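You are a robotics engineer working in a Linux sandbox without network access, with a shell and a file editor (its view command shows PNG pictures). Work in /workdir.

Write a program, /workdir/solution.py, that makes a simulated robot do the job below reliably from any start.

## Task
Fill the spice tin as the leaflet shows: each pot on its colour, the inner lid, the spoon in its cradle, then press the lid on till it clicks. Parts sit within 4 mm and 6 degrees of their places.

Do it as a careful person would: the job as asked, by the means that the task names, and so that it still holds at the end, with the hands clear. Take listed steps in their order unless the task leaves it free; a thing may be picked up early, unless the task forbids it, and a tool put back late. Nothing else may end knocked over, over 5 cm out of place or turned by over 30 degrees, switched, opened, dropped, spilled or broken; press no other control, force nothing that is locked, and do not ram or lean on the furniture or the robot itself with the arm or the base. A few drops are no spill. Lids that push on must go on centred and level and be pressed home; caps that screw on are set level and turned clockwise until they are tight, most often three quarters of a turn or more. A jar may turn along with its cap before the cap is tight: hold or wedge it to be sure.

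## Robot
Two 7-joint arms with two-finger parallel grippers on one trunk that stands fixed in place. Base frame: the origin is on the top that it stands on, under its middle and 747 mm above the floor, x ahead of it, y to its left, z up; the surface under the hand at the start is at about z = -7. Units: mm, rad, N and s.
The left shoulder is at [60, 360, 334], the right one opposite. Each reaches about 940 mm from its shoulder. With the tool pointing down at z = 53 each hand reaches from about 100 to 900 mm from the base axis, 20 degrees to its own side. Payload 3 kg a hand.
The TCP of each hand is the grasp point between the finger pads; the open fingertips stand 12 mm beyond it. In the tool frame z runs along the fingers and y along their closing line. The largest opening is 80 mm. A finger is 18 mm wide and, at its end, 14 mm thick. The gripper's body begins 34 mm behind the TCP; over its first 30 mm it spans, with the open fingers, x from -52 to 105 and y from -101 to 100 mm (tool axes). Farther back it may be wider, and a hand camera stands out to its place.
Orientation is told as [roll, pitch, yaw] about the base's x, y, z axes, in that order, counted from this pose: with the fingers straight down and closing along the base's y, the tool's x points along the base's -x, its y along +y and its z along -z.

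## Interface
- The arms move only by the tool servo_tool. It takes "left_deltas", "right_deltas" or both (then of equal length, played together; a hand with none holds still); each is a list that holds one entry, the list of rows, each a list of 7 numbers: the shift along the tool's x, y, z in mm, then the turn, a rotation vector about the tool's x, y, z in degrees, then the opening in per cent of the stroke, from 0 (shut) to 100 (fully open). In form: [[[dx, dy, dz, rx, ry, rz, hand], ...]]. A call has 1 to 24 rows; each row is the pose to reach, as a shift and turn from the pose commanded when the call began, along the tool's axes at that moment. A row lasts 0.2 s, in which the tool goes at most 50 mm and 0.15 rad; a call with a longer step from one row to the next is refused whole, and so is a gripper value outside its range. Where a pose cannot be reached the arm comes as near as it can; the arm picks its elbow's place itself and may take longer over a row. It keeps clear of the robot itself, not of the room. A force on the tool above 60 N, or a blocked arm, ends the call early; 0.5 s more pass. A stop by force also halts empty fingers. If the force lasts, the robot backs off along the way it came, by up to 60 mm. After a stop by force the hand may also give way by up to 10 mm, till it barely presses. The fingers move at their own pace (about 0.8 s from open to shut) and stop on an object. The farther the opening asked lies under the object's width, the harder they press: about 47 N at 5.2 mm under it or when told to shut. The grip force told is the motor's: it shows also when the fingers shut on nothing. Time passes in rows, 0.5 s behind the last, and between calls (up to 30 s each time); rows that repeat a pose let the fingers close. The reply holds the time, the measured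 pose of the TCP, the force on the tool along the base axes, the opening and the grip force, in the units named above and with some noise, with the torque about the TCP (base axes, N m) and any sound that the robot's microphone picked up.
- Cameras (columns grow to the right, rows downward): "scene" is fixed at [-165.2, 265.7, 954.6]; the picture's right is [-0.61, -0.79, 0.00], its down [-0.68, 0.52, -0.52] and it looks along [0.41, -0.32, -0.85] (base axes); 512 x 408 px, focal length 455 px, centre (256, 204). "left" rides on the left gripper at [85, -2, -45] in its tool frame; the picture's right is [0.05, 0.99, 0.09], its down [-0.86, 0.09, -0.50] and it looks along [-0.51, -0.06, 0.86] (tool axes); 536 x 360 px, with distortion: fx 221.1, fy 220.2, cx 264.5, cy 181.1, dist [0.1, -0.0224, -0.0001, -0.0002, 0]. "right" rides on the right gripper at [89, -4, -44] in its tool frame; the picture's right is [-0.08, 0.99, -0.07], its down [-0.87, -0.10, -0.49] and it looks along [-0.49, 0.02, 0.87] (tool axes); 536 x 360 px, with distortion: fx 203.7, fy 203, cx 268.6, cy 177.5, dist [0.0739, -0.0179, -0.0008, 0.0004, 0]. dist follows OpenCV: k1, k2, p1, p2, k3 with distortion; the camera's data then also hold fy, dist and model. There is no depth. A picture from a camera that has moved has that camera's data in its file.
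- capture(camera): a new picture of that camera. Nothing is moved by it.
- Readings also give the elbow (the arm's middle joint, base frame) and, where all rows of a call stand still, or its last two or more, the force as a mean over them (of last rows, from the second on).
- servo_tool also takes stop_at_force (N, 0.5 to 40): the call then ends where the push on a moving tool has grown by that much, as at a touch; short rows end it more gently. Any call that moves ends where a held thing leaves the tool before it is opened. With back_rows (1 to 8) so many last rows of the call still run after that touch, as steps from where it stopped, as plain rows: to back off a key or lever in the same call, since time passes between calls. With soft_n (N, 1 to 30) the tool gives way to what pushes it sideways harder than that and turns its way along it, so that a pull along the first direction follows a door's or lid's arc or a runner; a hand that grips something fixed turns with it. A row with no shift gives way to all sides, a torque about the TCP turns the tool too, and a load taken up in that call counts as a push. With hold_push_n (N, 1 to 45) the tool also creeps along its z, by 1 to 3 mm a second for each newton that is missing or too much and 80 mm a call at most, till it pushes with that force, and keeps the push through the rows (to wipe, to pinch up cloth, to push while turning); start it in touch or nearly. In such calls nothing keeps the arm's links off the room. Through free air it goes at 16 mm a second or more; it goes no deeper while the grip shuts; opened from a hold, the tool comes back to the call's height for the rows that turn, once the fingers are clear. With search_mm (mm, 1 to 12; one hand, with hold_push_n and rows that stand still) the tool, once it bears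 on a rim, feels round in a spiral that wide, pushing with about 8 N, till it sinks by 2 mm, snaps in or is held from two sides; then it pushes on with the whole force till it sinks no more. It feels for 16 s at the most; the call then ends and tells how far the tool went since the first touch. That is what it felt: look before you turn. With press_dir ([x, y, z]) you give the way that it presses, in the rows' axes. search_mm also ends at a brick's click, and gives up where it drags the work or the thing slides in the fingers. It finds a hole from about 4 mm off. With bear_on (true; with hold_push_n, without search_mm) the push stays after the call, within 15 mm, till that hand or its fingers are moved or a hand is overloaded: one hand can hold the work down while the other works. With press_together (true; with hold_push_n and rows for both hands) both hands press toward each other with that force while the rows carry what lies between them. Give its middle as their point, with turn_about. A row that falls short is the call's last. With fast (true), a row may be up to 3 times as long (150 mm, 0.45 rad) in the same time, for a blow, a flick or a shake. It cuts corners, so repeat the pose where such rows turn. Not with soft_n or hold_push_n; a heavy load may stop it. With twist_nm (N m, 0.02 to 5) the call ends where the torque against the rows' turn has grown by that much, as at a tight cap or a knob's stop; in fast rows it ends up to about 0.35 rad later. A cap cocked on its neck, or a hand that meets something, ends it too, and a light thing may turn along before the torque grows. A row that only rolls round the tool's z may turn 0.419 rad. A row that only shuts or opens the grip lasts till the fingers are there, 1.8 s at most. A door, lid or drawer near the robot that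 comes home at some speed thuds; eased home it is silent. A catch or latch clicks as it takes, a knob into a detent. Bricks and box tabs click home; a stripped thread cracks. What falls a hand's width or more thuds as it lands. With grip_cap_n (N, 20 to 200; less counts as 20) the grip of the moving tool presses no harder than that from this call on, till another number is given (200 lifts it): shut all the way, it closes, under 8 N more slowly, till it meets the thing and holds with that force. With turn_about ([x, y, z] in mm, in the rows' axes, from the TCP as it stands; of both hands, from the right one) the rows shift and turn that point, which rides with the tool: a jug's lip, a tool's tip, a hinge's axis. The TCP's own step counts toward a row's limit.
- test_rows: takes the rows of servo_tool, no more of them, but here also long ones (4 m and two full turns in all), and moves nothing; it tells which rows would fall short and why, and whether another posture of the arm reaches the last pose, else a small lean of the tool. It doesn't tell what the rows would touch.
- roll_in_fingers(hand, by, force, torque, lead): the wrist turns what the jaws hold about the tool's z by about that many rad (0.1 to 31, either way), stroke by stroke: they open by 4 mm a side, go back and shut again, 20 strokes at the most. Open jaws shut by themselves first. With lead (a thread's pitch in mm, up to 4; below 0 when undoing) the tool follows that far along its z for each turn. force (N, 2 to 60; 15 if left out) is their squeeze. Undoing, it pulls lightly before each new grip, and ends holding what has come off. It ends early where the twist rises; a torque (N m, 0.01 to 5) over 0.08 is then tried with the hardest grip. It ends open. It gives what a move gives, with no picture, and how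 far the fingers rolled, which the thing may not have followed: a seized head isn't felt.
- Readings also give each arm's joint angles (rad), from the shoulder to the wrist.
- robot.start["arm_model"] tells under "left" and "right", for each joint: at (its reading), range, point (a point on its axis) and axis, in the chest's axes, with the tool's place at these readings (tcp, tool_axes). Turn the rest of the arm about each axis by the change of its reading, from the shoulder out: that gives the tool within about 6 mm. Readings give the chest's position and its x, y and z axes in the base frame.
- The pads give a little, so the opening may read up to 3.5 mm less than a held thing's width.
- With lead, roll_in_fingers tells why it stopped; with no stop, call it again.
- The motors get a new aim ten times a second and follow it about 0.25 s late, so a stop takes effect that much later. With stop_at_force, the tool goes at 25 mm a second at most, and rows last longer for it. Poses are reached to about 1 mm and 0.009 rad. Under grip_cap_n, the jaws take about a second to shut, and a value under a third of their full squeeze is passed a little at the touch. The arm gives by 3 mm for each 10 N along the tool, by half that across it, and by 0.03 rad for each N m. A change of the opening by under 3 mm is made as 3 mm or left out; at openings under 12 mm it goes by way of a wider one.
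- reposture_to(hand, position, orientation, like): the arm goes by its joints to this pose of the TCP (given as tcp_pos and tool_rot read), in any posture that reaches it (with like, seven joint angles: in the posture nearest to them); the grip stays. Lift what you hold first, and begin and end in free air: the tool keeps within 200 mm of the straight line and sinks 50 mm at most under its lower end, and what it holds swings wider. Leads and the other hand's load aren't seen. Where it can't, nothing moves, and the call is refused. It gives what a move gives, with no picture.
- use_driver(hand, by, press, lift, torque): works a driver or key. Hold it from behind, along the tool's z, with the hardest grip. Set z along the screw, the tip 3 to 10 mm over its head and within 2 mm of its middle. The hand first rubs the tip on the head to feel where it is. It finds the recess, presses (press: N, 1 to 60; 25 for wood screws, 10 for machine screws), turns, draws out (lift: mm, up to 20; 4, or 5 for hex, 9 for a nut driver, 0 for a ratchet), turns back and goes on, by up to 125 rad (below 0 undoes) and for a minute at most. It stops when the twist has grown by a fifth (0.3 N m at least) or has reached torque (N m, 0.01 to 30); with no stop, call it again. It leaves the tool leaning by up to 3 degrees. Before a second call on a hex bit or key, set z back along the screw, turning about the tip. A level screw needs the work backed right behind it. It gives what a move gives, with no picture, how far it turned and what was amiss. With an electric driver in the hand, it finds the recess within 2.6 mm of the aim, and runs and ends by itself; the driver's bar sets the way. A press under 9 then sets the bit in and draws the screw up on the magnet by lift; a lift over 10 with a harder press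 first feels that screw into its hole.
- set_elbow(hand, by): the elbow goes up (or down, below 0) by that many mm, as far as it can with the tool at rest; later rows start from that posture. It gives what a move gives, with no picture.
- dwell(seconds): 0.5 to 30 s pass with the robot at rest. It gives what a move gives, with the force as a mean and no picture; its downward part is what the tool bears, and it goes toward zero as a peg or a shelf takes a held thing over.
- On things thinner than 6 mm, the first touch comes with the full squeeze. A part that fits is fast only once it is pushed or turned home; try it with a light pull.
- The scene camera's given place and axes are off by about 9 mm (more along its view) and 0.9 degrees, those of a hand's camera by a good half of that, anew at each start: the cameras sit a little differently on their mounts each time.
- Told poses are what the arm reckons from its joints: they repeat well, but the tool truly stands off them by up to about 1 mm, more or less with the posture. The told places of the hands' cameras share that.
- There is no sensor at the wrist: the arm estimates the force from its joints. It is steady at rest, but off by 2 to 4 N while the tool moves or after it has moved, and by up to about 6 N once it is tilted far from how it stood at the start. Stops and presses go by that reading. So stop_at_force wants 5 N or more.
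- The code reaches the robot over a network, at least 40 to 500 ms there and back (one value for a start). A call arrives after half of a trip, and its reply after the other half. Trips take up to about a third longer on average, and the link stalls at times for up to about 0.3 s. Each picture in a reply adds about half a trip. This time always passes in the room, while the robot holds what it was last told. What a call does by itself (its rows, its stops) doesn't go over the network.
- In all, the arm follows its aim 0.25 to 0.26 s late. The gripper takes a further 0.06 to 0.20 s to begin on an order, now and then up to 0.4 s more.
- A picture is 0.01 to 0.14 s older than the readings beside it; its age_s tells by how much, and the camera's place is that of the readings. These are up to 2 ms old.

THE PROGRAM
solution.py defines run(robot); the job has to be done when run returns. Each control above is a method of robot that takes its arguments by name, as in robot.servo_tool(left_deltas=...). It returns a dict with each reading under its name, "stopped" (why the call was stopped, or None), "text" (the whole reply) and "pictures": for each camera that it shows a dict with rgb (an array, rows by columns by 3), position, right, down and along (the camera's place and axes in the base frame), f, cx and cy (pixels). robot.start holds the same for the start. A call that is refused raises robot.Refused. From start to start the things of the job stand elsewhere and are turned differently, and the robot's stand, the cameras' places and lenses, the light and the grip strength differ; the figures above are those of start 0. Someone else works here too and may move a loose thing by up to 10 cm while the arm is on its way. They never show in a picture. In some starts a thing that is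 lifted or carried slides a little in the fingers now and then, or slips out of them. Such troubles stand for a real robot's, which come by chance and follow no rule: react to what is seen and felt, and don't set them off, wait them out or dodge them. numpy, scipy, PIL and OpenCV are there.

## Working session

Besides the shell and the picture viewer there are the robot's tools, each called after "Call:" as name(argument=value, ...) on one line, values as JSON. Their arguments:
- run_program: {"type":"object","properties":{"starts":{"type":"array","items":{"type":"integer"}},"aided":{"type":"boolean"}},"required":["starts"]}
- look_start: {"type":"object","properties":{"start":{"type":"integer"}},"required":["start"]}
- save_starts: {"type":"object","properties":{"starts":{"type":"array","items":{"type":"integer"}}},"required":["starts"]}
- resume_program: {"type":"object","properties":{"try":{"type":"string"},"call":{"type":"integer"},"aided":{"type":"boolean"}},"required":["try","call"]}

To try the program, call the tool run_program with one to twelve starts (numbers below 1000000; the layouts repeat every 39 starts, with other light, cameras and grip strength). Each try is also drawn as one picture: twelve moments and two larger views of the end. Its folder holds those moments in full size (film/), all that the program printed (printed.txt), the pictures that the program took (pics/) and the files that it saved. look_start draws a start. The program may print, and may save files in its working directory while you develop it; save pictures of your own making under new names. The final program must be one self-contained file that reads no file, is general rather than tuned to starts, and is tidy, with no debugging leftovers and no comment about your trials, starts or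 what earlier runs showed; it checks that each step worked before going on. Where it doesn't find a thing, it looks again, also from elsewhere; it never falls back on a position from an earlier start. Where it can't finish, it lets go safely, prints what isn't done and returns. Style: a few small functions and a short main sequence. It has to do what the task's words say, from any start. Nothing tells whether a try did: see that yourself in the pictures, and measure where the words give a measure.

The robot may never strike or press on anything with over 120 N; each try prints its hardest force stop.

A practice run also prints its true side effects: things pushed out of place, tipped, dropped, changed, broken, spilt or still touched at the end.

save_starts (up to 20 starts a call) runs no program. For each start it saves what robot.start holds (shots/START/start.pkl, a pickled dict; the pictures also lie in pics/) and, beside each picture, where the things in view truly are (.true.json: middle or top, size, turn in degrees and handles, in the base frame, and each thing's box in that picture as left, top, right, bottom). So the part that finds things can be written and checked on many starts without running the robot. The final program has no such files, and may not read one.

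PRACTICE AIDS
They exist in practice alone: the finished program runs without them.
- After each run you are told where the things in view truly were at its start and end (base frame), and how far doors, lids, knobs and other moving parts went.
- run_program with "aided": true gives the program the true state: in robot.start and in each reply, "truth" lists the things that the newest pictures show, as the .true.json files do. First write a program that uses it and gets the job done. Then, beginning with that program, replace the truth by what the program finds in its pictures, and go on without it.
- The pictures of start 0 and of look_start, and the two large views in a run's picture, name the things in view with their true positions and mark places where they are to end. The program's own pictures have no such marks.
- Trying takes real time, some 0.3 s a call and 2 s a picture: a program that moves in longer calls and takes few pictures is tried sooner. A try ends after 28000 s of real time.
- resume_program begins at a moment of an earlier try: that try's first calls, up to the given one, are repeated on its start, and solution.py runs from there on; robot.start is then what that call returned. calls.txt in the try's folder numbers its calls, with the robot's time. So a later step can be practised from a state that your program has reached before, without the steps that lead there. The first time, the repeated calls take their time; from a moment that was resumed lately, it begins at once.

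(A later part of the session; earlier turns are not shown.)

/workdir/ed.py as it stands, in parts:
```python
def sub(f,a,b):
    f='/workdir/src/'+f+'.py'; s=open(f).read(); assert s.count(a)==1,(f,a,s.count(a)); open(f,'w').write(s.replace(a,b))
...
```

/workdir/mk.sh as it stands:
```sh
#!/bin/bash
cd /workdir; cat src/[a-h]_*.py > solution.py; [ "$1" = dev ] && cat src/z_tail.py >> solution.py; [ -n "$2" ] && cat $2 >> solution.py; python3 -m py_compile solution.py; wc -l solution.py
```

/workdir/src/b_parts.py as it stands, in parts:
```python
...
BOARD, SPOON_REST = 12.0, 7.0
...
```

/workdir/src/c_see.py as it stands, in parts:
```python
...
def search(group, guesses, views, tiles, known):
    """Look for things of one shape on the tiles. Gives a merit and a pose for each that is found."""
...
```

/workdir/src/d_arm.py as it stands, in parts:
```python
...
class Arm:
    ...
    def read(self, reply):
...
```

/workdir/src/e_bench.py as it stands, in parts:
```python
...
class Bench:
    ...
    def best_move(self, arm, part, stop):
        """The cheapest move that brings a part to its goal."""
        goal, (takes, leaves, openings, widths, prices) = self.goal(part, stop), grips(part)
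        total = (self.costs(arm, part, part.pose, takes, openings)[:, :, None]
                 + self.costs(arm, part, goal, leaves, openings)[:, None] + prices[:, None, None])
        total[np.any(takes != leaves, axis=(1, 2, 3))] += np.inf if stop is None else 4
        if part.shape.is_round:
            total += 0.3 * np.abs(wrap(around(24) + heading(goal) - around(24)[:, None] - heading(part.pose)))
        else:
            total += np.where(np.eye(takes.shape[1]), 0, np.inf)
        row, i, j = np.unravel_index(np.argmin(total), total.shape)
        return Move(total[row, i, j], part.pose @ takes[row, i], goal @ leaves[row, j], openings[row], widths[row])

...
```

View /workdir/tmp/v.png

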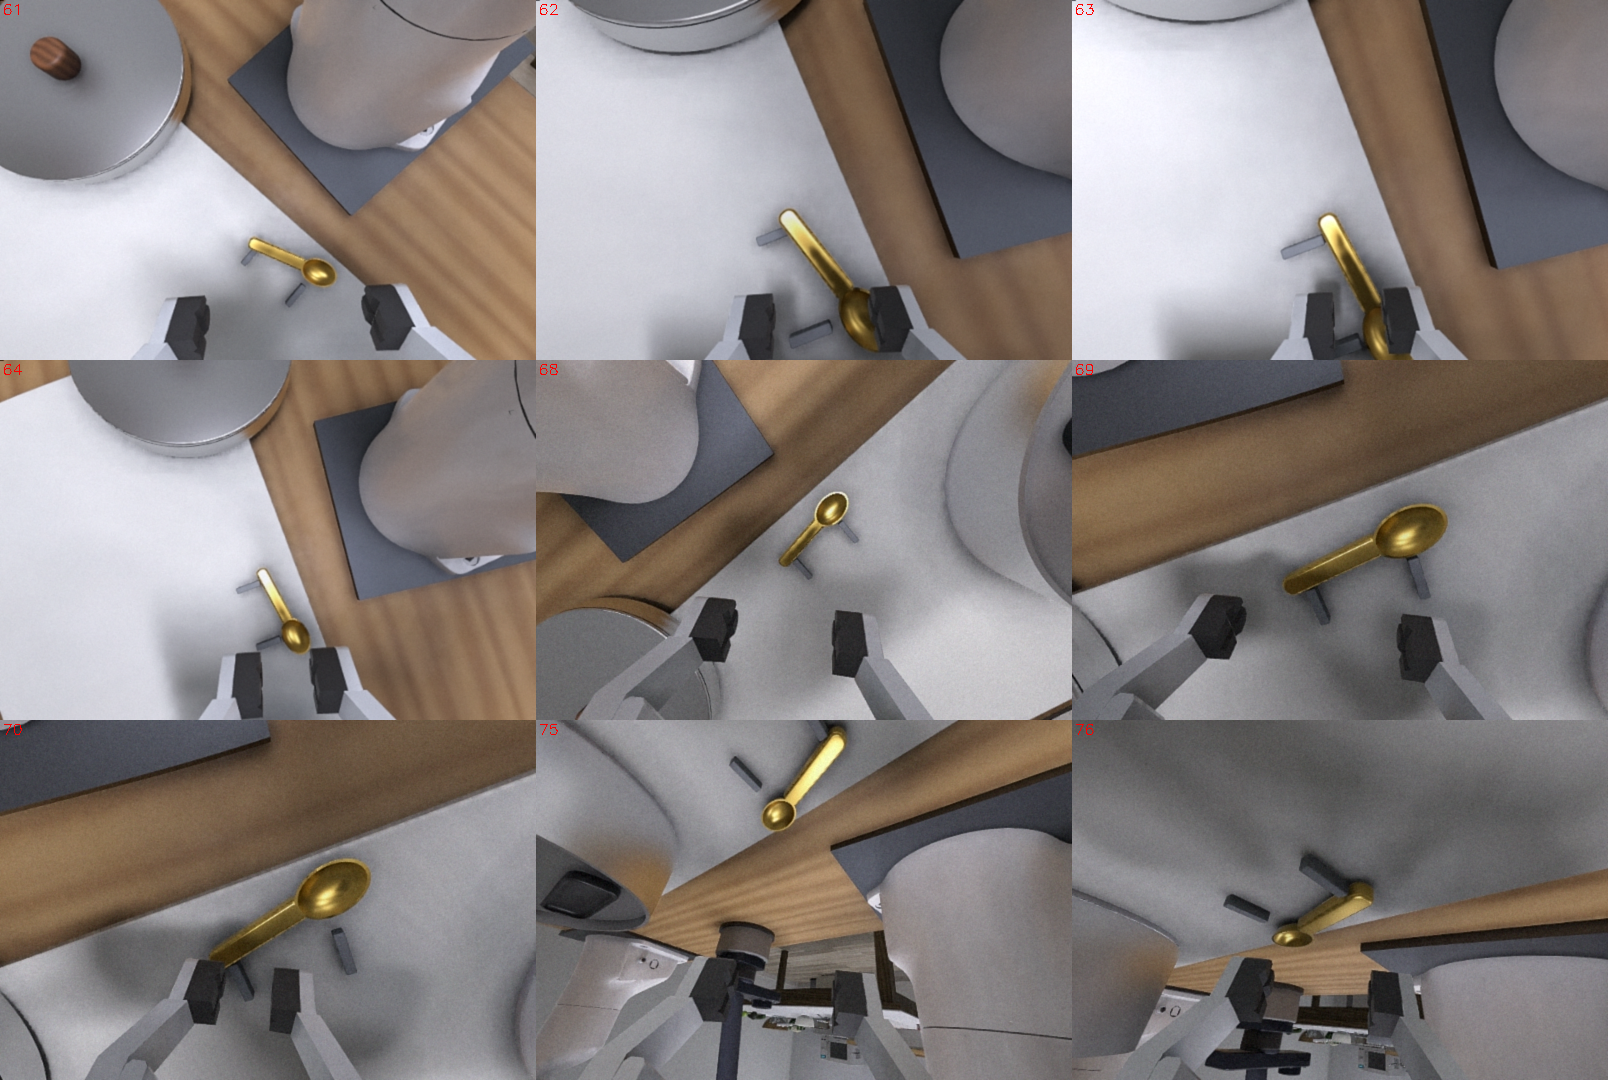

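```bash
cd /workdir && python3 - <<'E'
import glob,re
for f in sorted(glob.glob('runs/*/log.txt')):
    L=open(f).read().split('\n'); sp=False; last=None; tr=''
    for l in L:
        if 'PUT' in l: sp='spoon' in l
        if not sp: continue
        if ' track ' in l and 'spoon' in l: tr=re.search(r'spoon c.*',l).group(0)[:95]
        m=re.search(r'servo (.) \[([^]]*)\] rot \[([^]]*)\] F \[([^]]*)\] w (\S+)',l)
        if m:
            w=float(m[5])
            if last and last>36 and last-w>12 and float(m[2].split()[2])<45:
                n=int(re.search(r'start(\d+)',f)[1]); print(f[5:-8],'L',n%39,m[1],'open',last,'->',w,'rot',m[3],'|',tr)
            last=w
E
grep -l "missed the spoon" runs/*/printed.txt | tr '\n' ' '; ls tmp/*.py | tr '\n' ' '
```

```text
011_start21 L 21 l open 40.6 -> 24.6 rot  0. 10. 90. | spoon c[ 216.8 -288.9   16.5] yaw-90.7 tilt0.9 ERR [-0.2  1.1 -2.5] dyaw 0.3 ttilt 0 (0.1s)
011_start21 L 21 l open 40.0 -> 10.9 rot  4.  0. -1. | spoon c[ 318.2 -331.8   10.9] yaw-1.3 tilt3.7 ERR [ 0.2  0.2 -1.1] dyaw -0.3 ttilt 0 (0.1s)
011_start8 L 8 r open 40.6 -> 10.8 rot  1. 24. 82. | spoon c[ 297.9 -208.7   16.5] yaw81.5 tilt4.6 ERR [-0.1  1.3 -2.5] dyaw 0.5 ttilt 5 (0.1s)
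013_start37 L 37 l open 40.6 -> 10.9 rot  -1.   2. -34. | spoon c[ 231.6 -272.7    7.9] yaw-68.4 tilt8.3 ERR [ 1.6 -0.7 -4.1] dyaw -1.4 ttilt 5 (0.1s)
013_start37 L 37 l open 40.9 -> 10.9 rot   0.   0. -85. | spoon c[384.2 183.    7.8] yaw-85.5 tilt0.0 ERR [-0.8  0.  -0.2] dyaw -0.5 ttilt 0 (0.1s)
014_start0 L 0 l open 42.4 -> 11.4 rot  -5.  -9. -87. | spoon c[ 260.8 -283.8   15.8] yaw-87.7 tilt5.0 ERR [ 0.8  0.2 -0.2] dyaw 0.3 ttilt 0 (0.1s)
015_start27 L 27 r open 41.6 -> 10.9 rot   0. -10.  89. | spoon c[222.  222.3  16.9] yaw-90.6 tilt0.0 ERR [-0.   1.3 -0.1] dyaw 0.4 ttilt 0 (0.1s)
015_start35 L 35 r open 38.4 -> 9.9 rot   2.   1. 105. | spoon c[217.  150.6  20.3] yaw104.4 tilt2.5 ERR [-0.   0.6  1.3] dyaw 0.4 ttilt 0 (0.1s)
015_start35 L 35 r open 38.8 -> 10.2 rot -0. 30. 92. | spoon c[402.7  32.2   8.7] yaw92.4 tilt0.0 ERR [ 0.7  1.2 -4.3] dyaw 0.4 ttilt 0 (0.1s)
015_start35 L 35 l open 38.4 -> 10.2 rot -3. 46. 90. | spoon c[404.1  30.6   9.2] yaw92.1 tilt2.4 ERR [ 1.1 -0.4 -3.8] dyaw 0.1 ttilt 0 (0.1s)
020_start12 L 12 l open 40.3 -> 10.4 rot  -0.  10. -88. | spoon c[ 255.5 -236.1   15.6] yaw-88.6 tilt0.0 ERR [-0.5 -0.1 -0.4] dyaw 0.4 ttilt 0 (0.1s)
020_start24 L 24 l open 37.8 -> 9.7 rot   0.  38. -89. | spoon c[249.2  99.8  14.3] yaw-89.1 tilt0.0 ERR [ 0.2  0.8 -0.7] dyaw -1.1 ttilt 0 (0.1s)
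021_start15 L 15 l open 39.6 -> 11.0 rot   7.  43. -83. | spoon c[227.3 122.1  16. ] yaw-87.3 tilt4.8 ERR [ 0.3  1.1 -4. ] dyaw 0.7 ttilt 0 (0.1s)
021_start17 L 17 l open 37.2 -> 20.9 rot  -0.  10. -92. | spoon c[ 235.1 -268.6   18.8] yaw-92.4 tilt0.0 ERR [ 0.1 -0.6 -0.2] dyaw -0.4 ttilt 0 (0.1s)
021_start29 L 29 l open 39.1 -> 10.2 rot   0.  20. -90. | spoon c[248.8  -7.7  21.5] yaw-90.1 tilt0.0 ERR [-0.2 -0.7  1.5] dyaw -0.1 ttilt 0 (0.1s)
021_start3 L 3 r open 40.0 -> 10.9 rot   0. -10.  93. | spoon c[250.7 178.1  14.3] yaw-86.6 tilt0.0 ERR [ 0.7  0.1 -0.7] dyaw -0.6 ttilt 0 (0.1s)
021_start34 L 34 l open 39.4 -> 10.6 rot  -0.  38. -93. | spoon c[258.4 143.8  14.8] yaw-92.7 tilt0.0 ERR [-1.6  0.8 -1.2] dyaw -0.7 ttilt 0 (0.1s)
021_start35 L 35 l open 37.4 -> 9.9 rot   0.  20. -75. | spoon c[217.8 149.2  18. ] yaw104.3 tilt0.0 ERR [ 0.8 -0.8 -1. ] dyaw 0.3 ttilt 0 (0.1s)
021_start35 L 35 l open 37.7 -> 9.9 rot  -0.  45. -89. | spoon c[389.8 589.7  12.7] yaw-88.8 tilt0.0 ERR [-0.2  0.7 -0.3] dyaw 0.2 ttilt 0 (0.1s)
021_start4 L 4 l open 40.6 -> 24.8 rot  0. 10. 85. | spoon c[ 210.6 -287.9   11.1] yaw-94.8 tilt0.0 ERR [ 0.6  2.1 -1.9] dyaw 0.2 ttilt 0 (0.1s)
021_start4 L 4 l open 41.0 -> 25.0 rot -5.  8. 83. | spoon c[ 209.8 -288.9    8.8] yaw-95.6 tilt5.7 ERR [ 0.8  3.1 -4.2] dyaw -0.6 ttilt 0 (0.1s)
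021_start4 L 4 l open 41.0 -> 11.2 rot  1.  1. -5. | spoon c[433.6 133.9   7.1] yaw-5.4 tilt0.9 ERR [0.6 0.9 0.1] dyaw -0.4 ttilt 0 (0.1s)
021_start7 L 7 l open 39.9 -> 23.9 rot -0. 17. 87. | spoon c[ 196.1 -286.2   10.2] yaw-92.9 tilt3.7 ERR [ 2.1  3.8 -6.8] dyaw 1.1 ttilt 0 (0.1s)
021_start7 L 7 l open 39.9 -> 11.0 rot   0.  10. 175. | spoon c[401.7 133.1   7.6] yaw174.5 tilt0.0 ERR [-0.3  2.1 -2.4] dyaw -1.5 ttilt 0 (0.1s)
024_start23 L 23 r open 37.1 -> 21.3 rot  0. 38. 96. | spoon c[ 200.9 -255.4   17.6] yaw-83.8 tilt0.0 ERR [ 0.9 -0.4  0.6] dyaw 0.2 ttilt 0 (0.1s)
024_start26 L 26 l open 39.4 -> 23.0 rot  1. -3. 96. | spoon c[ 248.6 -273.4   16.9] yaw-84.3 tilt3.2 ERR [-1.4  1.6 -2.1] dyaw -0.3 ttilt 0 (0.1s)
024_start32 L 32 r open 37.8 -> 21.2 rot -10.  31.  88. | spoon c[ 221.8 -273.2   12.3] yaw-86.3 tilt10.4 ERR [ 0.8 -0.2 -2.7] dyaw 0.7 ttilt 0 (0.1s)
027_start21 L 21 r open 39.4 -> 10.6 rot  0. 45. 54. | spoon c[ 216.4 -290.6   18.4] yaw-91.9 tilt0.0 ERR [-0.6 -0.6 -0.6] dyaw -0.9 ttilt 0 (0.1s)
027_start27 L 27 l open 40.0 -> 24.2 rot -0. 38. 89. | spoon c[408.4 669.7  10.1] yaw-90.9 tilt0.0 ERR [-0.6 -0.3 -0.9] dyaw 1.1 ttilt 0 (0.1s)
027_start32 L 32 r open 38.2 -> 21.2 rot  0. 32. 90. | spoon c[ 219.2 -273.4   12.6] yaw-90.3 tilt0.0 ERR [ 0.2  0.6 -2.4] dyaw -1.3 ttilt 0 (0.1s)
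029_start11 L 11 l open 39.0 -> 22.6 rot -0. 20. 86. | spoon c[ 222.7 -285.4   20.1] yaw-93.7 tilt0.0 ERR [-1.3  0.6  0.1] dyaw -0.7 ttilt 0 (0.1s)
029_start18 L 18 l open 38.6 -> 22.4 rot  -0.  10. -94. | spoon c[ 243.  -263.9   18. ] yaw-94.2 tilt0.0 ERR [ 0.  -0.9 -1. ] dyaw -0.2 ttilt 0 (0.1s)
029_start25 L 25 l open 37.2 -> 21.6 rot  -0.  10. -92. | spoon c[ 243.7 -265.7   16.7] yaw-91.4 tilt0.0 ERR [-0.3 -0.7 -0.3] dyaw 0.6 ttilt 0 (0.1s)
029_start37 L 37 r open 39.5 -> 3.9 rot -7. 45. 73. | spoon c[ 230.5 -273.1   14.8] yaw-67.2 tilt5.8 ERR [ 0.5 -1.1  2.8] dyaw -0.2 ttilt 5 (0.1s)
029_start37 L 37 r open 39.2 -> 0.0 rot  -3.  38. -43. | spoon c[ 234.  -274.4   14.8] yaw-75.6 tilt7.3 ERR [ 1.  -0.4  6.8] dyaw 1.4 ttilt 0 (0.1s)
029_start37 L 37 l open 39.5 -> 23.0 rot   0.  20. 102. | spoon c[ 232.8 -272.9    7.7] yaw-78.5 tilt0.0 ERR [-0.2  1.1 -0.3] dyaw -1.5 ttilt 0 (0.1s)
030_start115 L 37 l open 39.5 -> 10.6 rot   0.  26. -31. | spoon c[ 230.3 -271.7   14.7] yaw-65.9 tilt0.0 ERR [-0.7  0.3  2.7] dyaw 0.1 ttilt 5 (0.1s)
030_start121 L 4 l open 41.2 -> 24.6 rot  0. 20. 86. | spoon c[ 210.6 -290.2   13.4] yaw-94.0 tilt0.0 ERR [ 0.6 -0.2  0.4] dyaw 1.0 ttilt 0 (0.1s)
030_start140 L 23 l open 38.0 -> 21.4 rot  0. 20. 94. | spoon c[ 199.3 -253.4   15.9] yaw-85.8 tilt0.0 ERR [-0.7  1.6 -1.1] dyaw -1.8 ttilt 0 (0.1s)
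030_start143 L 26 l open 39.2 -> 22.8 rot  0.  0. 96. | spoon c[ 249.1 -274.7   19. ] yaw-84.4 tilt0.0 ERR [ 0.1  0.3 -0. ] dyaw -0.4 ttilt 0 (0.1s)
031_start124 L 7 l open 64.3 -> 10.9 rot    0.  -20. -155. | spoon c[ 192.6 -290.3   17.2] yaw-97.0 tilt0.0 ERR [-1.4 -0.3  0.2] dyaw -3.0 ttilt 0 (0.1s)
032_start160 L 4 l open 64.4 -> 11.3 rot    0.  -20. -156. | spoon c[ 208.2 -291.    14.3] yaw-98.1 tilt0.0 ERR [-1.8 -1.   1.3] dyaw -3.1 ttilt 0 (0.1s)
032_start163 L 7 l open 65.0 -> 10.3 rot   -0.  -20. -154. | spoon c[ 192.5 -289.7   17.5] yaw-97.1 tilt0.0 ERR [-1.5  0.3  0.5] dyaw -3.1 ttilt 0 (0.1s)
032_start181 L 25 l open 38.1 -> 21.1 rot   0.  10. -91. | spoon c[ 243.3 -265.6   16.3] yaw-91.5 tilt0.0 ERR [-0.7 -0.6 -0.7] dyaw 0.5 ttilt 0 (0.1s)
032_start193 L 37 l open 39.8 -> 10.9 rot   1.  20. -32. | spoon c[ 230.8 -272.9   15.1] yaw-65.6 tilt0.0 ERR [ 0.8 -0.9  3.1] dyaw 1.4 ttilt 5 (0.1s)
036_start1025 L 11 l open 38.9 -> 10.1 rot    0.   -0. -128. | spoon c[ 223.1 -286.2   19.6] yaw-94.0 tilt0.0 ERR [-0.9 -0.2 -0.4] dyaw -1.0 ttilt 0 (0.1s)
041_start1037 L 23 l open 38.0 -> 21.2 rot  0. 20. 95. | spoon c[ 199.3 -253.2   16.2] yaw-85.6 tilt0.0 ERR [-0.7  1.8 -0.8] dyaw -1.6 ttilt 0 (0.1s)
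044_start1037 L 23 r open 37.2 -> 21.6 rot -0. 38. 97. | spoon c[ 200.3 -254.9   16.6] yaw-83.2 tilt0.0 ERR [ 0.3  0.1 -0.4] dyaw 0.8 ttilt 0 (0.1s)
050_start1129 L 37 r open 39.6 -> 0.0 rot -0. 38. 80. | spoon c[ 230.3 -272.8   15. ] yaw-65.8 tilt0.0 ERR [-0.7 -0.8  3. ] dyaw 0.2 ttilt 5 (0.1s)
050_start1129 L 37 l open 64.4 -> 0.0 rot  -0.  20. -18. | spoon c[ 235.3 -272.4    7.8] yaw-75.1 tilt0.0 ERR [ 0.3 -0.4 -0.2] dyaw -0.1 ttilt 0 (0.1s)
050_start1129 L 37 l open 40.0 -> 10.3 rot  -0. -20. 147. | spoon c[ 234.9 -274.     7.8] yaw-67.2 tilt0.0 ERR [ 0.9 -1.  -0.2] dyaw -0.2 ttilt 0 (0.1s)
runs/011_start21/printed.txt runs/034_start1012/printed.txt runs/034_start1017/printed.txt runs/044_start1048/printed.txt runs/048_start1129/printed.txt runs/050_start1129/printed.txt tmp/c1.py tmp/c2.py tmp/c3.py tmp/e1.py tmp/e2.py tmp/e3.py tmp/e30.py tmp/e31.py tmp/e32.py tmp/e33.py tmp/e34.py tmp/e35.py tmp/e36.py tmp/e4.py tmp/e40.py tmp/e41.py tmp/e42.py tmp/e43.py tmp/e44.py tmp/e90.py tmp/e91.py tmp/e92.py tmp/elb.py tmp/elb2.py tmp/exp_spoon.py tmp/fin.py tmp/h1.py tmp/h2.py tmp/h3.py tmp/h4.py tmp/h5.py tmp/h6.py tmp/h7.py tmp/jam.py tmp/jam2.py tmp/leaf.py tmp/mkx.py tmp/mkx5.py tmp/p1.py tmp/p2.py tmp/reg.py tmp/s1.py tmp/s2.py tmp/s3.py tmp/s4.py tmp/s5.py tmp/sheet.py tmp/solution_033.py tmp/solution_035.py tmp/solution_039.py tmp/solution_045.py tmp/strip.py tmp/sv.py tmp/t1.py tmp/t10.py tmp/t11.py tmp/t12.py tmp/t13.py tmp/t14.py tmp/t15.py tmp/t16.py tmp/t17.py tmp/t18.py tmp/t19.py tmp/t2.py tmp/t20.py tmp/t21.py tmp/t3.py tmp/t4.py tmp/t5.py tmp/t6.py tmp/t7.py tmp/t8.py tmp/t9.py tmp/u1.py tmp/u2.py tmp/u3.py tmp/u4.py tmp/u5.py tmp/u6.py tmp/u7.py tmp/u8.py tmp/u9.py tmp/v1.py tmp/v2.py tmp/v3.py tmp/v4.py tmp/v5.py tmp/v6.py tmp/v7.py tmp/v8.py tmp/v9.py tmp/x1.py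 tmp/x2.py tmp/x3.py tmp/x4.py tmp/x5.py tmp/x6.py tmp/x7.py tmp/x8.py tmp/x9.py tmp/x_ped.py 
```

```bash
cd /workdir && cat src/c_see.py; cat ed.py; cat tmp/jam.py
```

```text
# ---------------------------------------------------------------- seeing

Tiles = namedtuple("Tiles", "centres width")
CELL = 3
GAMMA = 1.75  # blurred edges keep their place only in linear light
# How far a fit is expected to shift and turn a thing.
LOOSE, AT_REST, LEVEL = (5, 5, 5, 0.1, 0.1, 0.1), (5, 5, 0.3, 0.1, 0.1, 0.1), (3, 3, 0.3, 0, 0, 0.05)
ON_TABLE, IN_HAND = (5, 5, 0, 0, 0, 0.05), (0.5, 0.5, 4, 0.01, 0.01, 0.02)
GOOD_FIT, FAIR_FIT, CLOSE_COLOUR, FAR_COLOUR = 0.5, 0.38, 0.5, 0.7
FINGER_BOXES = [lattice((-10, 10), (-1, 15.5), (-7, 12.5)), lattice((-12, 12), (6, 28), (-36, -5))]


def sample(image, pixels):
    """The image at a two-dimensional array of pixel positions."""
    return cv2.remap(image, pixels.astype(np.float32), None, cv2.INTER_LINEAR,
                     borderMode=cv2.BORDER_REPLICATE)


class View:
    """One picture of a hand camera. Its methods take points in the camera's frame."""

    def __init__(self, arm, picture):
        self.arm, self.tool, self.opening = arm, arm.pose, arm.opening
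        told = np.eye(4)
        told[:3] = np.column_stack([picture[key] for key in ("right", "down", "along", "position")])
        self.mount = inv(self.tool) @ told
        self.focal = np.array([picture["f"], picture.get("fy", picture["f"])])
        self.centre = np.array([picture["cx"], picture["cy"]])
        self.distortion = picture.get("dist", np.zeros(5))
        self.rgb = cv2.GaussianBlur(picture["rgb"].astype(np.float32), (0, 0), 0.6)
        self.haze = 0.4 * self.rgb.mean()
        self.tone = np.log(self.rgb + self.haze)

    @property
    def pose(self):
        return self.tool @ self.arm.camera_fix @ self.mount

    def pixels(self, points):
        depth = np.maximum(points[..., 2], 0.45 * norm(points, axis=-1))
        x, y = points[..., 0] / depth, points[..., 1] / depth
        k1, k2, p1, p2, k3 = self.distortion
        square = x * x + y * y
        gain = 1 + square * (k1 + square * (k2 + square * k3)) + 2 * (p1 * y + p2 * x)
        return np.stack([x * gain + p2 * square, y * gain + p1 * square], -1) * self.focal + self.centre

    def shows(self, points, past_fingers=True):
        """Which of the points fall in the picture, and not on the fingers."""
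        mask = np.zeros(self.rgb.shape[:2], np.uint8)
        mask[4:-4, 4:-4] = 1
        from_tool = inv(self.pose) @ self.tool
        for box, side in itertools.product(FINGER_BOXES if past_fingers else [], (-1, 1)):
            corners = apply(from_tool, (box + (0, self.opening / 2, 0)) * (1, side, 1))
            cv2.fillConvexPoly(mask, cv2.convexHull(self.pixels(corners).astype(np.int32)), 0)
        pixels = np.clip(self.pixels(points), 0, np.array(mask.shape[::-1]) - 1).astype(int)
        return (mask[pixels[..., 1], pixels[..., 0]] > 0) & (unit(points)[..., 2] > 0.5)

    def edges(self, points, tangents, reach):
        """For each outline point: its normal, the pixels along that to an edge, and a weight."""
        pixels = self.pixels(points)
        along = unit(self.pixels(points + 0.1 * tangents) - pixels)
        normals = along[:, ::-1] * (-1, 1)
        steps = np.arange(-np.ceil(reach) - 1, np.ceil(reach) + 1.1, 0.5)
        lines = pixels[:, None] + normals[:, None] * steps[:, None]
        both = np.array([sample(self.rgb, lines + side * along[:, None]) for side in (-0.7, 0.7)]) + 1
        mean = both.mean(axis=(0, 2), keepdims=True)
        before, after = (both / mean) ** GAMMA / GAMMA * mean / (mean + self.haze)
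        slope = norm((before + after)[:, 2:] - (before + after)[:, :-2], axis=2) / 2
        askew = norm(after - before, axis=2)[:, 2:-2] / 1.4
        left, middle, right, steps = slope[:, :-2], slope[:, 1:-1], slope[:, 2:], steps[2:-2]
        strength = np.maximum(middle - 1.5 * askew, 0) * (middle >= np.maximum(left, right))
        best = np.argmax(np.sqrt(strength) * np.exp(-(steps / reach) ** 2), axis=1)
        chosen = np.arange(len(points)), best
        fine = (right - left)[chosen] / np.maximum((2 * middle - left - right)[chosen], 1e-6)
        return normals, steps[best] + np.clip(fine, -1, 1) / 4, np.minimum(strength[chosen] / 0.07, 1)

    def edge_map(self, xs, ys, z):
        """Edge directions (as doubled angles) on a level grid, and where the grid is seen."""
        points = apply(inv(self.pose), np.dstack([*np.meshgrid(xs, ys), np.full((len(ys), len(xs)), z)]))
        blur = 0.35 * CELL * self.focal[0] / (self.pose[2, 3] - z)
        plan = sample(cv2.GaussianBlur(self.tone, (0, 0), blur), self.pixels(points))
        slope = cv2.Sobel(plan, -1, 0, 1) - 1j * cv2.Sobel(plan, -1, 1, 0)
        doubled = (slope * slope).sum(axis=2) / 64
        seen = self.shows(points)
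        return seen * doubled / (np.abs(doubled) + 0.07 ** 2), seen.astype(np.float32)


def facing(views, point, count):
    """The nearest few of the views that have the point in their field."""
    sights = {view: apply(inv(view.pose), point) for view in views}
    inside = [view for view, sight in sights.items()
              if unit(sight)[2] > 0.5 and np.all(np.abs(view.pixels(sight) - view.centre) < 1.15 * view.centre)]
    return sorted(inside, key=lambda view: norm(sights[view]))[:count]


def visible(view, points, covers):
    """Which of the points (base frame) the view shows, with those things in the way."""
    shown = view.shows(apply(inv(view.pose), points))
    for thing in covers:
        shown &= ~thing.hides(points, view.pose[:3, 3])
    return shown


def align(views, outline, placing, spread, reach):
    """Fit parameters, expected within +-spread, so that an outline lies on the pictures' edges.

    placing(parameters, view) maps the model into the camera's frame, and outline(view, that map)
    gives its visible points and tangents. Returns the parameters and the share that fits.
    """
    count = len(spread)
    x = np.zeros(count)
    for margin in np.geomspace(reach, 1, reach + 2):
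        table = [np.zeros((0, count + 3))]
        for view in views:
            placed = placing(x * spread, view)
            points, tangents = outline(view, placed)
            if len(points) < 8:
                continue
            seen = apply(placed, points)
            span = max(1.5, margin * view.focal[0] / np.median(seen[:, 2]))
            normals, offsets, weights = view.edges(seen, tangents @ placed[:3, :3].T, span)
            nudged = [apply(placing((x + d) * spread, view), points) for d in 1e-3 * np.eye(count)]
            slopes = 1e3 * ((view.pixels(np.array(nudged)) - view.pixels(seen)) * normals).sum(axis=2)
            table.append(np.c_[slopes.T, offsets, weights, np.full(len(points), span / 3)])
        table = np.vstack(table)
        slopes, (offsets, weights, slack) = table[:, :count], table[:, count:].T
        step = np.zeros(count)
        for _ in range(5):
            weighted = slopes.T * weights / (1 + ((offsets - slopes @ step) / slack) ** 2)
            step = np.linalg.solve(weighted @ slopes + np.eye(count), weighted @ offsets - x)
        x += step
    fits = np.abs(offsets - slopes @ step) < 1.5 * slack
    return x * spread, (weights * fits).sum() / (len(fits) + 10)


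def outliner(thing, covers=()):
    """The outline function that align needs for a thing."""
    def outline(view, placed):
        points, tangents = silhouette(thing.shape, inv(placed)[:3, 3])
        itself = thing.at(view.pose @ placed @ grow(1 / thing.scale))
        shown = visible(view, apply(itself.frame, points), [itself, *covers])
        return points[shown], tangents[shown]
    return outline


def fit(thing, views, covers=(), spread=LOOSE, reach=7):
    """The thing as it fits the views best near its pose, and the share of its outline that fits."""
    pivot = apply(thing.pose, np.array([0, 0, 0.7 * thing.height]))

    def posed(x):
        return thing.at(shift(*pivot + x[:3]) @ turn(*x[3:]) @ shift(*-pivot) @ thing.pose)

    covers = [other for other in covers if other.distance(pivot) < thing.radius + 120]
    x, score = align(facing(views, thing.middle, 5), outliner(thing, covers),
                     lambda x, view: inv(view.pose) @ posed(x).frame, np.array(spread), reach)
    return posed(x), score


def refit(thing, views, covers, spread=LOOSE):
    """The best of several fits, with a bonus for close ones and for a level one."""
    options = [(thing, spread, 3, 0.03), (thing, spread, 9, 0)]
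    if spread is not IN_HAND:
        options.append((thing.settled(), np.minimum(spread, LEVEL), 3, 0.1))
    if spread is ON_TABLE:
        options += [(thing.at(thing.pose @ shift(x, y)), spread, 3, 0.08) for x, y in lattice((-2, 2), (-2, 2))]
    fits = [(*fit(start, views, covers, *limits), bonus) for start, *limits, bonus in options]
    return max(fits, key=lambda one: one[1] + one[2])[:2]


def tiling(area, width=120):
    return Tiles(lattice(*(np.arange(first + width / 2, last + width / 3, width) for first, last in zip(*area))), width)


def hunt(guesses, views, tiles):
    """Slide the guesses (things at the origin) over the tiles. Yields placings of them, likeliest first."""
    size = tiles.width // CELL
    xs, ys = (np.arange(min(along) - 240, max(along) + 240, CELL) for along in tiles.centres.T)
    level = np.median([(g.pose @ shift(z=0.6 * g.height))[2, 3] for g in guesses])
    maps = {view: [sliding_window_view(m, (size, size)) for m in view.edge_map(xs, ys, level)] for view in views}
    peaks = []
    for x, y in tiles.centres:
        nearest = facing(views, np.array([x, y, level]), 4)
        for guess in guesses if nearest else []:
            placed = guess.at(shift(x, y) @ guess.pose)
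            votes, voters = np.zeros((size, size)), 0.5
            for view in nearest:
                eye, (edges, seen) = view.pose[:3, 3], maps[view]
                points, tangents = silhouette(guess.shape, apply(inv(placed.frame), eye))
                strokes = apply(placed.frame, np.array([points[::2], points[::2] + 0.1 * tangents[::2]]))
                rays = strokes[:, ~placed.hides(strokes[0], eye)] - eye
                spots, ahead = eye[:2] + rays[..., :2] * (level - eye[2]) / rays[..., 2:]
                cells, once = np.unique(np.round((spots - (xs[0], ys[0])) / CELL), axis=0, return_index=True)
                column, row = np.clip(cells.astype(int) - size // 2, 0, (len(xs) - size, len(ys) - size)).T
                doubled = ((unit(ahead - spots)[once] @ (1, -1j)) ** 2).astype(np.complex64)
                votes += np.tensordot(doubled, edges[row, column], 1).real / len(row)
                voters += seen[row[::4], column[::4]].mean(axis=0)
            votes = cv2.GaussianBlur(votes / voters, (0, 0), 0.6)
            for row, column in np.argwhere((votes == cv2.dilate(votes, np.ones((13, 13)))) & (votes > 0.1)):
                spot = (x, y) + CELL * (np.array([column, row]) - size // 2)
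                peaks.append((votes[row, column], spot, guess))
    taken = np.zeros((0, 2))
    for _, spot, guess in sorted(peaks, key=lambda peak: -peak[0]):
        if np.sum(norm(taken - spot, axis=1) < 30) < 3 + len(guesses) // 20:
            taken = np.vstack([taken, spot])
            yield guess.at(shift(*spot) @ guess.pose)


def colours_at(points, views, covers):
    """The colours that the views show at the points, as shares of white."""
    found = [np.zeros((0, 3))]
    for view in views:
        colours = sample(view.rgb, view.pixels(apply(inv(view.pose), points))[None])[0]
        found.append(colours[visible(view, points, covers)] / view.arm.white)
    return np.vstack(found)


def colour_gap(colours, wanted, share=0.35):
    """How unlike the wanted colour the best share of the samples is; the rest may be glare or labels."""
    def traits(rgb):
        grey = np.mean(rgb, axis=-1, keepdims=True)
        hue = (rgb - grey) / np.hypot(norm(rgb - grey, axis=-1, keepdims=True), 0.17)
        return np.concatenate([hue, 0.45 * np.log(grey + 0.15)], axis=-1)

    if len(colours) < 5:
        return 1.0
    return np.quantile(norm(traits(colours) - traits(np.array(wanted)), axis=1), share)


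def pad_edges():
    """The dark pads' edges on the open fingers (tool frame): points, tangents and outward normals."""
    edges = [((8.5, 49.5, -3), (8.5, 49.5, 7), (0, 1, 0)), ((8.5, 41.5, 10), (8.5, 47.5, 10), (0, 0, 1)),
             ((-6, 48.7, -5.2), (7, 48.7, -5.2), (0, 1, 0))]
    rows = [np.array([point, unit(np.subtract(end, start)), outward]) * (1, side, 1)
            for start, end, outward in edges for point in np.linspace(start, end, 10) for side in (-1, 1)]
    return np.swapaxes(rows, 0, 1)


def centre_camera(arm, views):
    """Correct the place of a hand's camera by where it sees that hand's open fingers."""
    points, tangents, outward = pad_edges()
    from_tool = inv(views[0].pose) @ views[0].tool
    shade = np.median([view.tone.mean(axis=2) for view in views], axis=0)
    tries = lattice(range(-12, 13), range(-12, 13), range(-20, 21, 2)) @ from_tool[:3, :3]
    outside, inside = (sample(shade, views[0].pixels(apply(from_tool, tries[:, None] + points + side * outward)))
                       for side in (1.0, -1.0))
    rough = tries[np.argmax(np.clip(outside - inside, -0.5, 0.5).sum(axis=1))]

    def outline(view, placed):
        shown = view.shows(apply(placed, points), past_fingers=False)
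        return points[shown], tangents[shown]

    fine, _ = align(views, outline, lambda x, view: inv(view.pose) @ view.tool @ shift(*rough + x),
                    np.full(3, 3.0), reach=2)
    arm.camera_fix = shift(*-rough - fine) @ arm.camera_fix


def measure_tin(tin, views):
    """Fit the tin's pose and size together with the way each camera is turned on its mount."""
    def posed(x):
        pose = tin.pose @ shift(*x[:3]) @ turn(z=x[3])
        return Thing(tin.name, TIN, tin.scale + x[4], pose)

    def fixed(x, arm):
        return turn(*x[5:8] if arm.side == "left" else x[8:]) @ arm.camera_fix

    x, score = align(views, outliner(tin),
                     lambda x, view: inv(view.tool @ fixed(x, view.arm) @ view.mount) @ posed(x).frame,
                     np.array([8, 8, 8, 0.1, 0.04] + 6 * [0.01]), reach=14)
    for arm in {view.arm for view in views}:
        arm.camera_fix = fixed(x, arm)
    return posed(x), score


def read_wells(tin, views):
    """The tin, turned as in the leaflet, and the seat of each colour in it."""
    for arm in {view.arm for view in views}:
        own = [view for view in views if view.arm is arm]
        board = colours_at(apply(tin.frame, at_height(loop(125), 0)), own, [tin])
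        arm.white = arm.white * np.median(board[board[:, 2] >= np.median(board[:, 2])], axis=0)
    floors = [colours_at(apply(tin.frame @ shift(*well), TIN.skin), views, [tin]) for well in WELLS]
    gaps = [[colour_gap(floor, colour) for floor in floors] for colour in POT_COLOURS.values()]
    wells = dict(zip(POT_COLOURS, at_height(WELLS, FLOOR)[linear_sum_assignment(gaps)[1]]))
    yaw = turn(z=np.arctan2(wells["orange"][1], wells["orange"][0]))
    return tin.at(tin.pose @ yaw), {name: shift(*apply(inv(yaw), well)) for name, well in wells.items()}


def mismatch(thing, colour, views, covers, share=0.35):
    """How unlike that colour the thing looks, counting it against it if a pot's colour is nearer."""
    if colour is None:
        return CLOSE_COLOUR / 2
    seen = colours_at(apply(thing.frame, thing.shape.skin), facing(views, thing.middle, 4), [thing, *covers])
    gap, rival = colour_gap(seen, colour, share), min(colour_gap(seen, other, share) for other in POT_COLOURS.values())
    return gap + (gap - rival if thing.shape is POT else 0)


def tiles_in_colour(guess, views, area, covers):
    """The small tiles of the area that stand out most in the colour of the guess (a thing at the origin)."""
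    centres, width = tiling(area, 30)
    placed = [guess.at(shift(x, y) @ guess.pose) for x, y in centres]
    gaps = np.array([mismatch(one, guess.colour, views, covers, 0.6) for one in placed])
    round_about = np.array([np.quantile(gaps[norm(centres - centre, axis=1) < 80], 0.4) for centre in centres])
    return Tiles(centres[np.argsort(gaps - 0.6 * round_about)[:16]], width)


def clashes(thing, other):
    """Whether two things can't both be where they seem to be."""
    is_twin = thing.shape is other.shape and norm(thing.middle - other.middle) < 1.3 * thing.radius
    return is_twin or other.distance(thing.corners).min() < -12


def search(group, guesses, views, tiles, known):
    """Look for things of one shape on the tiles. Gives a merit and a pose for each that is found."""
    def gaps(one):
        return np.array([mismatch(one, thing.colour, views, known) for thing in group])

    def doubt(one):
        """Against a find: that it is sunk into other things, leans on nothing, or is far from where the thing was."""
        spaces = [other.distance(one.corners) for other in known]
        is_afloat = one.offset(one.settled().pose)[1] > 20 and all(space.min() > 8 for space in spaces)
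        was = [min(norm(one.middle - thing.middle), 200) for thing in group if thing.pose is not None]
        return 1.5 * sum(np.mean(space < -1.5) for space in spaces) + 0.15 * is_afloat + sum(was) / 1500

    roughs = (one for one in itertools.islice(hunt(guesses, views, tiles), 200) if gaps(one).min() < 1.1 * FAR_COLOUR)
    fits = [fit(rough, views, known) for rough in itertools.islice(roughs, 15 + 6 * len(group))]
    fits += [fit(one.at(one.pose @ shift(z=36 * one.scale) @ DOWN), views, known)
             for one, score in fits if one.is_toppled and score > FAIR_FIT]
    found, merits = [], []
    for one, score in sorted(fits, key=lambda pair: doubt(pair[0]) - pair[1]):
        if score > 0.6 * FAIR_FIT and not any(clashes(one, other) for other in found):
            one, score = refit(one, views, known)
            gap = gaps(one)
            if score > 0.85 * FAIR_FIT and gap.min() < FAR_COLOUR and not any(clashes(one, other) for other in known):
                found.append(one)
                merits.append(np.maximum(score - gap / 2 - 1.3 * np.maximum(gap - CLOSE_COLOUR, 0) - doubt(one), 0))
    pairs = zip(*linear_sum_assignment(np.reshape(merits, (-1, len(group))), maximize=True))
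    return {group[k]: (merits[n][k], found[n].pose) for n, k in pairs if merits[n][k] > 0.1}
def sub(f,a,b):
    f='/workdir/src/'+f+'.py'; s=open(f).read(); assert s.count(a)==1,(f,a,s.count(a)); open(f,'w').write(s.replace(a,b))
def func(f,name,new):
    """replace a def (top level or method) by new text"""
    import re
    f='/workdir/src/'+f+'.py'; L=open(f).read().split('\n')
    i=[k for k,l in enumerate(L) if re.match(r'\s*def '+name+r'\(',l)]; assert len(i)==1,(name,i); i=i[0]
    ind=len(L[i])-len(L[i].lstrip()); j=i+1
    while j<len(L) and (not L[j].strip() or len(L[j])-len(L[j].lstrip())>ind): j+=1
    while not L[j-1].strip(): j-=1
    if not new:
        while j<len(L) and not L[j].strip(): j+=1
    L[i:j]=new.strip('\n').split('\n') if new else []; open(f,'w').write('\n'.join(L))
import glob,re,sys,numpy as np,collections
rows=[]
for f in sorted(sum((glob.glob('runs/%s_*/log.txt'%a) for a in sys.argv[1:]),[])):
    L=open(f).read().split('\n'); seq=''; name=None; q=None
    for l in L:
        m=re.search(r'track held #\d+ \w+ sc\S+ mm\S+ (.*?) c\[',l)
        if m: name=m[1]
        m=re.search(r'servo (\w) .* q \[([^]]*)\]',l)
        if m: q=np.array(m[2].split(),float); side=m[1]
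        m=re.search(r'lower (\w+) dz (\S+)',l)
        if m and name and 'pot' in name: rows.append((f[5:-8],name,m[1]=='JAM',float(m[2]),q[3],q[5],side))
R=np.array([(r[2],r[3],r[4],r[5]) for r in rows])
print(len(R),R[:,0].mean())
for lo,hi in ((0,1.6),(1.6,2),(2,2.4),(2.4,2.65),(2.65,2.75),(2.75,2.85),(2.85,2.95),(2.95,3.2)):
    s=(R[:,2]>=lo)&(R[:,2]<hi); print('q4',lo,hi,s.sum(),R[s,0].sum())
for lo,hi in ((-1,0.25),(.25,.35),(.35,.45),(.45,.65),(.65,1),(1,4)):
    s=(R[:,3]>=lo)&(R[:,3]<hi); print('q6',lo,hi,s.sum(),R[s,0].sum())
D=collections.defaultdict(list)
for r in rows:
    if r[2]: D[r[0],r[1][:3]].append(r)
for k,v in D.items(): print(k,v[0][6],v[0][4:6],[r[3] for r in v][:12])
```

```bash
cd /workdir && cat > tmp/e93.py <<'E'
from ed import *
sub('e_bench','''        total[np.any(takes != leaves, axis=(1, 2, 3))] += np.inf if stop is None else 4
''','''        total[np.any(takes != leaves, axis=(1, 2, 3))] += np.inf if stop is None else 4
        if (part.pose - self.layout)[2, 3] < SPOON_REST / 2:  # down here a wide sweep may catch on the spoon's rest
            total[openings - widths > 40] += 25
''')
E
PYTHONPATH=. python3 tmp/e93.py && ./mk.sh dev && awk 'length>120' src/[a-h]_*.py
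```

```text
1428 solution.py
```

Call:
run_program(starts=[1129,37,1012,232], aided=true)

```text
start 1129: the program ran to its end; ended at 653 s after 493 calls; force stops 0; side effects: none; picture: runs/051_start1129/film.png
truly, at the start (base frame, mm): yellow spice pot middle [347.0, 346.0, 20.0], turned 7.0 degrees; red spice pot middle [324.0, 87.0, 31.0], turned -62.0 degrees; green spice pot middle [467.0, -43.0, 31.0], turned -180.0 degrees; black spice pot middle [191.0, 129.0, 31.0], turned -139.0 degrees; blue spice pot middle [221.0, 207.0, 31.0], turned -12.0 degrees; orange spice pot middle [424.0, 249.0, 31.0], turned 15.0 degrees; purple spice pot middle [357.0, 195.0, 31.0], turned -12.0 degrees; flat inner lid middle [438.0, -265.0, 13.0], turned -115.0 degrees; brass spice spoon middle [231.0, -272.0, 12.0], turned -66.0 degrees; spice tin lid middle [266.0, -545.0, 23.0], turned 152.0 degrees; leaflet middle [633.0, -206.0, 126.0], turned -83.0 degrees; white prep board middle [346.0, -138.0, 2.0], turned -84.0 degrees; steel spice tin middle [310.0, -66.0, 42.0], turned -84.0 degrees
truly, at the end (base frame, mm): flat inner lid middle [309.0, -68.0, 75.0], turned -84.0 degrees; brass spice spoon middle [262.0, -73.0, 75.0], turned -83.0 degrees; spice tin lid middle [310.0, -67.0, 92.0], turned -154.0 degrees; steel spice tin middle [310.0, -67.0, 42.0], turned -84.0 degrees; white prep board middle [346.0, -138.0, 2.0], turned -84.0 degrees; wooden tasting tray middle [437.0, 843.0, 2.0], turned -83.0 degrees; leaflet middle [633.0, -206.0, 126.0], turned -83.0 degrees
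Mishap with the red pot: the way to the red pot has changed.
Mishap with the spoon: the fingers missed the spoon.
Mishap with the spoon: the fingers missed the spoon.
Done: the tin is filled and its lid has clicked home.

start 37: the program ran to its end; ended at 659 s after 458 calls; force stops 0; side effects: none; picture: runs/051_start37/film.png
truly, at the start (base frame, mm): yellow spice pot middle [347.0, 346.0, 20.0], turned 7.0 degrees; red spice pot middle [324.0, 87.0, 31.0], turned -62.0 degrees; green spice pot middle [467.0, -43.0, 31.0], turned -180.0 degrees; black spice pot middle [191.0, 129.0, 31.0], turned -139.0 degrees; blue spice pot middle [221.0, 207.0, 31.0], turned -12.0 degrees; orange spice pot middle [424.0, 249.0, 31.0], turned 15.0 degrees; purple spice pot middle [357.0, 195.0, 31.0], turned -12.0 degrees; flat inner lid middle [438.0, -265.0, 13.0], turned -115.0 degrees; brass spice spoon middle [230.0, -272.0, 12.0], turned -67.0 degrees; spice tin lid middle [266.0, -545.0, 23.0], turned 152.0 degrees; leaflet middle [633.0, -206.0, 126.0], turned -83.0 degrees; white prep board middle [346.0, -138.0, 2.0], turned -84.0 degrees; steel spice tin middle [310.0, -66.0, 42.0], turned -84.0 degrees
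truly, at the end (base frame, mm): flat inner lid middle [312.0, -67.0, 75.0], turned -84.0 degrees; brass spice spoon middle [263.0, -73.0, 75.0], turned -84.0 degrees; spice tin lid middle [311.0, -67.0, 92.0], turned -162.0 degrees; steel spice tin middle [311.0, -67.0, 42.0], turned -83.0 degrees; white prep board middle [347.0, -138.0, 2.0], turned -83.0 degrees; white spoon middle [429.0, 833.0, 2.0], turned -68.0 degrees; wooden tasting tray middle [437.0, 843.0, 2.0], turned -83.0 degrees; blue ramekin middle [522.0, 900.0, 17.0], turned -84.0 degrees; leaflet middle [633.0, -206.0, 126.0], turned -83.0 degrees
Mishap with the purple pot: the left arm stopped: stopped in row 4 (left hand): the held thing left the tool; the commanded pose is now the measured one.
Mishap with the purple pot: the left arm stopped: stopped in row 5 (left hand): the held thing left the tool; the commanded pose is now the measured one.
Mishap with the spoon: the fingers missed the spoon.
Done: the tin is filled and its lid has clicked home.

start 1012: the program ran to its end; ended at 669 s after 433 calls; force stops 0; side effects: none; picture: runs/051_start1012/film.png
truly, at the start (base frame, mm): yellow spice pot middle [347.0, 346.0, 20.0], turned 7.0 degrees; red spice pot middle [324.0, 87.0, 31.0], turned -62.0 degrees; green spice pot middle [467.0, -43.0, 31.0], turned -180.0 degrees; black spice pot middle [191.0, 129.0, 31.0], turned -139.0 degrees; blue spice pot middle [221.0, 207.0, 31.0], turned -12.0 degrees; orange spice pot middle [424.0, 249.0, 31.0], turned 15.0 degrees; purple spice pot middle [357.0, 195.0, 31.0], turned -12.0 degrees; flat inner lid middle [438.0, -265.0, 13.0], turned -115.0 degrees; brass spice spoon middle [230.0, -272.0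, 12.0], turned -66.0 degrees; spice tin lid middle [266.0, -545.0, 23.0], turned 152.0 degrees; leaflet middle [633.0, -206.0, 126.0], turned -83.0 degrees; steel spice tin middle [310.0, -66.0, 42.0], turned -84.0 degrees; white prep board middle [346.0, -138.0, 2.0], turned -84.0 degrees
truly, at the end (base frame, mm): flat inner lid middle [309.0, -67.0, 75.0], turned -84.0 degrees; brass spice spoon middle [260.0, -72.0, 75.0], turned -85.0 degrees; spice tin lid middle [310.0, -67.0, 92.0], turned -160.0 degrees; steel spice tin middle [310.0, -67.0, 42.0], turned -84.0 degrees; white prep board middle [347.0, -138.0, 2.0], turned -84.0 degrees; white spoon middle [429.0, 833.0, 2.0], turned -68.0 degrees; wooden tasting tray middle [437.0, 843.0, 2.0], turned -83.0 degrees; blue ramekin middle [522.0, 900.0, 17.0], turned -84.0 degrees; leaflet middle [633.0, -206.0, 126.0], turned -83.0 degrees
Mishap with the spoon: the fingers missed the spoon.
Mishap with the spoon: the fingers missed the spoon.
Done: the tin is filled and its lid has clicked home.

start 232: the program ran to its end; ended at 548 s after 400 calls; force stops 0; side effects: none; picture: runs/051_start232/film.png
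truly, at the start (base frame, mm): yellow spice pot middle [347.0, 346.0, 20.0], turned 7.0 degrees; red spice pot middle [324.0, 87.0, 31.0], turned -62.0 degrees; green spice pot middle [467.0, -43.0, 31.0], turned -180.0 degrees; black spice pot middle [191.0, 129.0, 31.0], turned -139.0 degrees; blue spice pot middle [221.0, 207.0, 31.0], turned -12.0 degrees; orange spice pot middle [424.0, 249.0, 31.0], turned 15.0 degrees; purple spice pot middle [357.0, 195.0, 31.0], turned -12.0 degrees; flat inner lid middle [438.0, -265.0, 13.0], turned -115.0 degrees; brass spice spoon middle [231.0, -272.0, 12.0], turned -66.0 degrees; spice tin lid middle [266.0, -545.0, 23.0], turned 152.0 degrees; leaflet middle [633.0, -206.0, 126.0], turned -83.0 degrees
truly, at the end (base frame, mm): flat inner lid middle [312.0, -66.0, 75.0], turned -83.0 degrees; brass spice spoon middle [262.0, -73.0, 75.0], turned -83.0 degrees; spice tin lid middle [311.0, -66.0, 92.0], turned -159.0 degrees; steel spice tin middle [311.0, -66.0, 42.0], turned -83.0 degrees; white prep board middle [348.0, -138.0, 2.0], turned -83.0 degrees; white spoon middle [429.0, 833.0, 2.0], turned -68.0 degrees; wooden tasting tray middle [437.0, 843.0, 2.0], turned -83.0 degrees; blue ramekin middle [522.0, 900.0, 17.0], turned -84.0 degrees; leaflet middle [633.0, -206.0, 126.0], turned -83.0 degrees
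Mishap with the spoon: the fingers missed the spoon.
Done: the tin is filled and its lid has clicked home.
```

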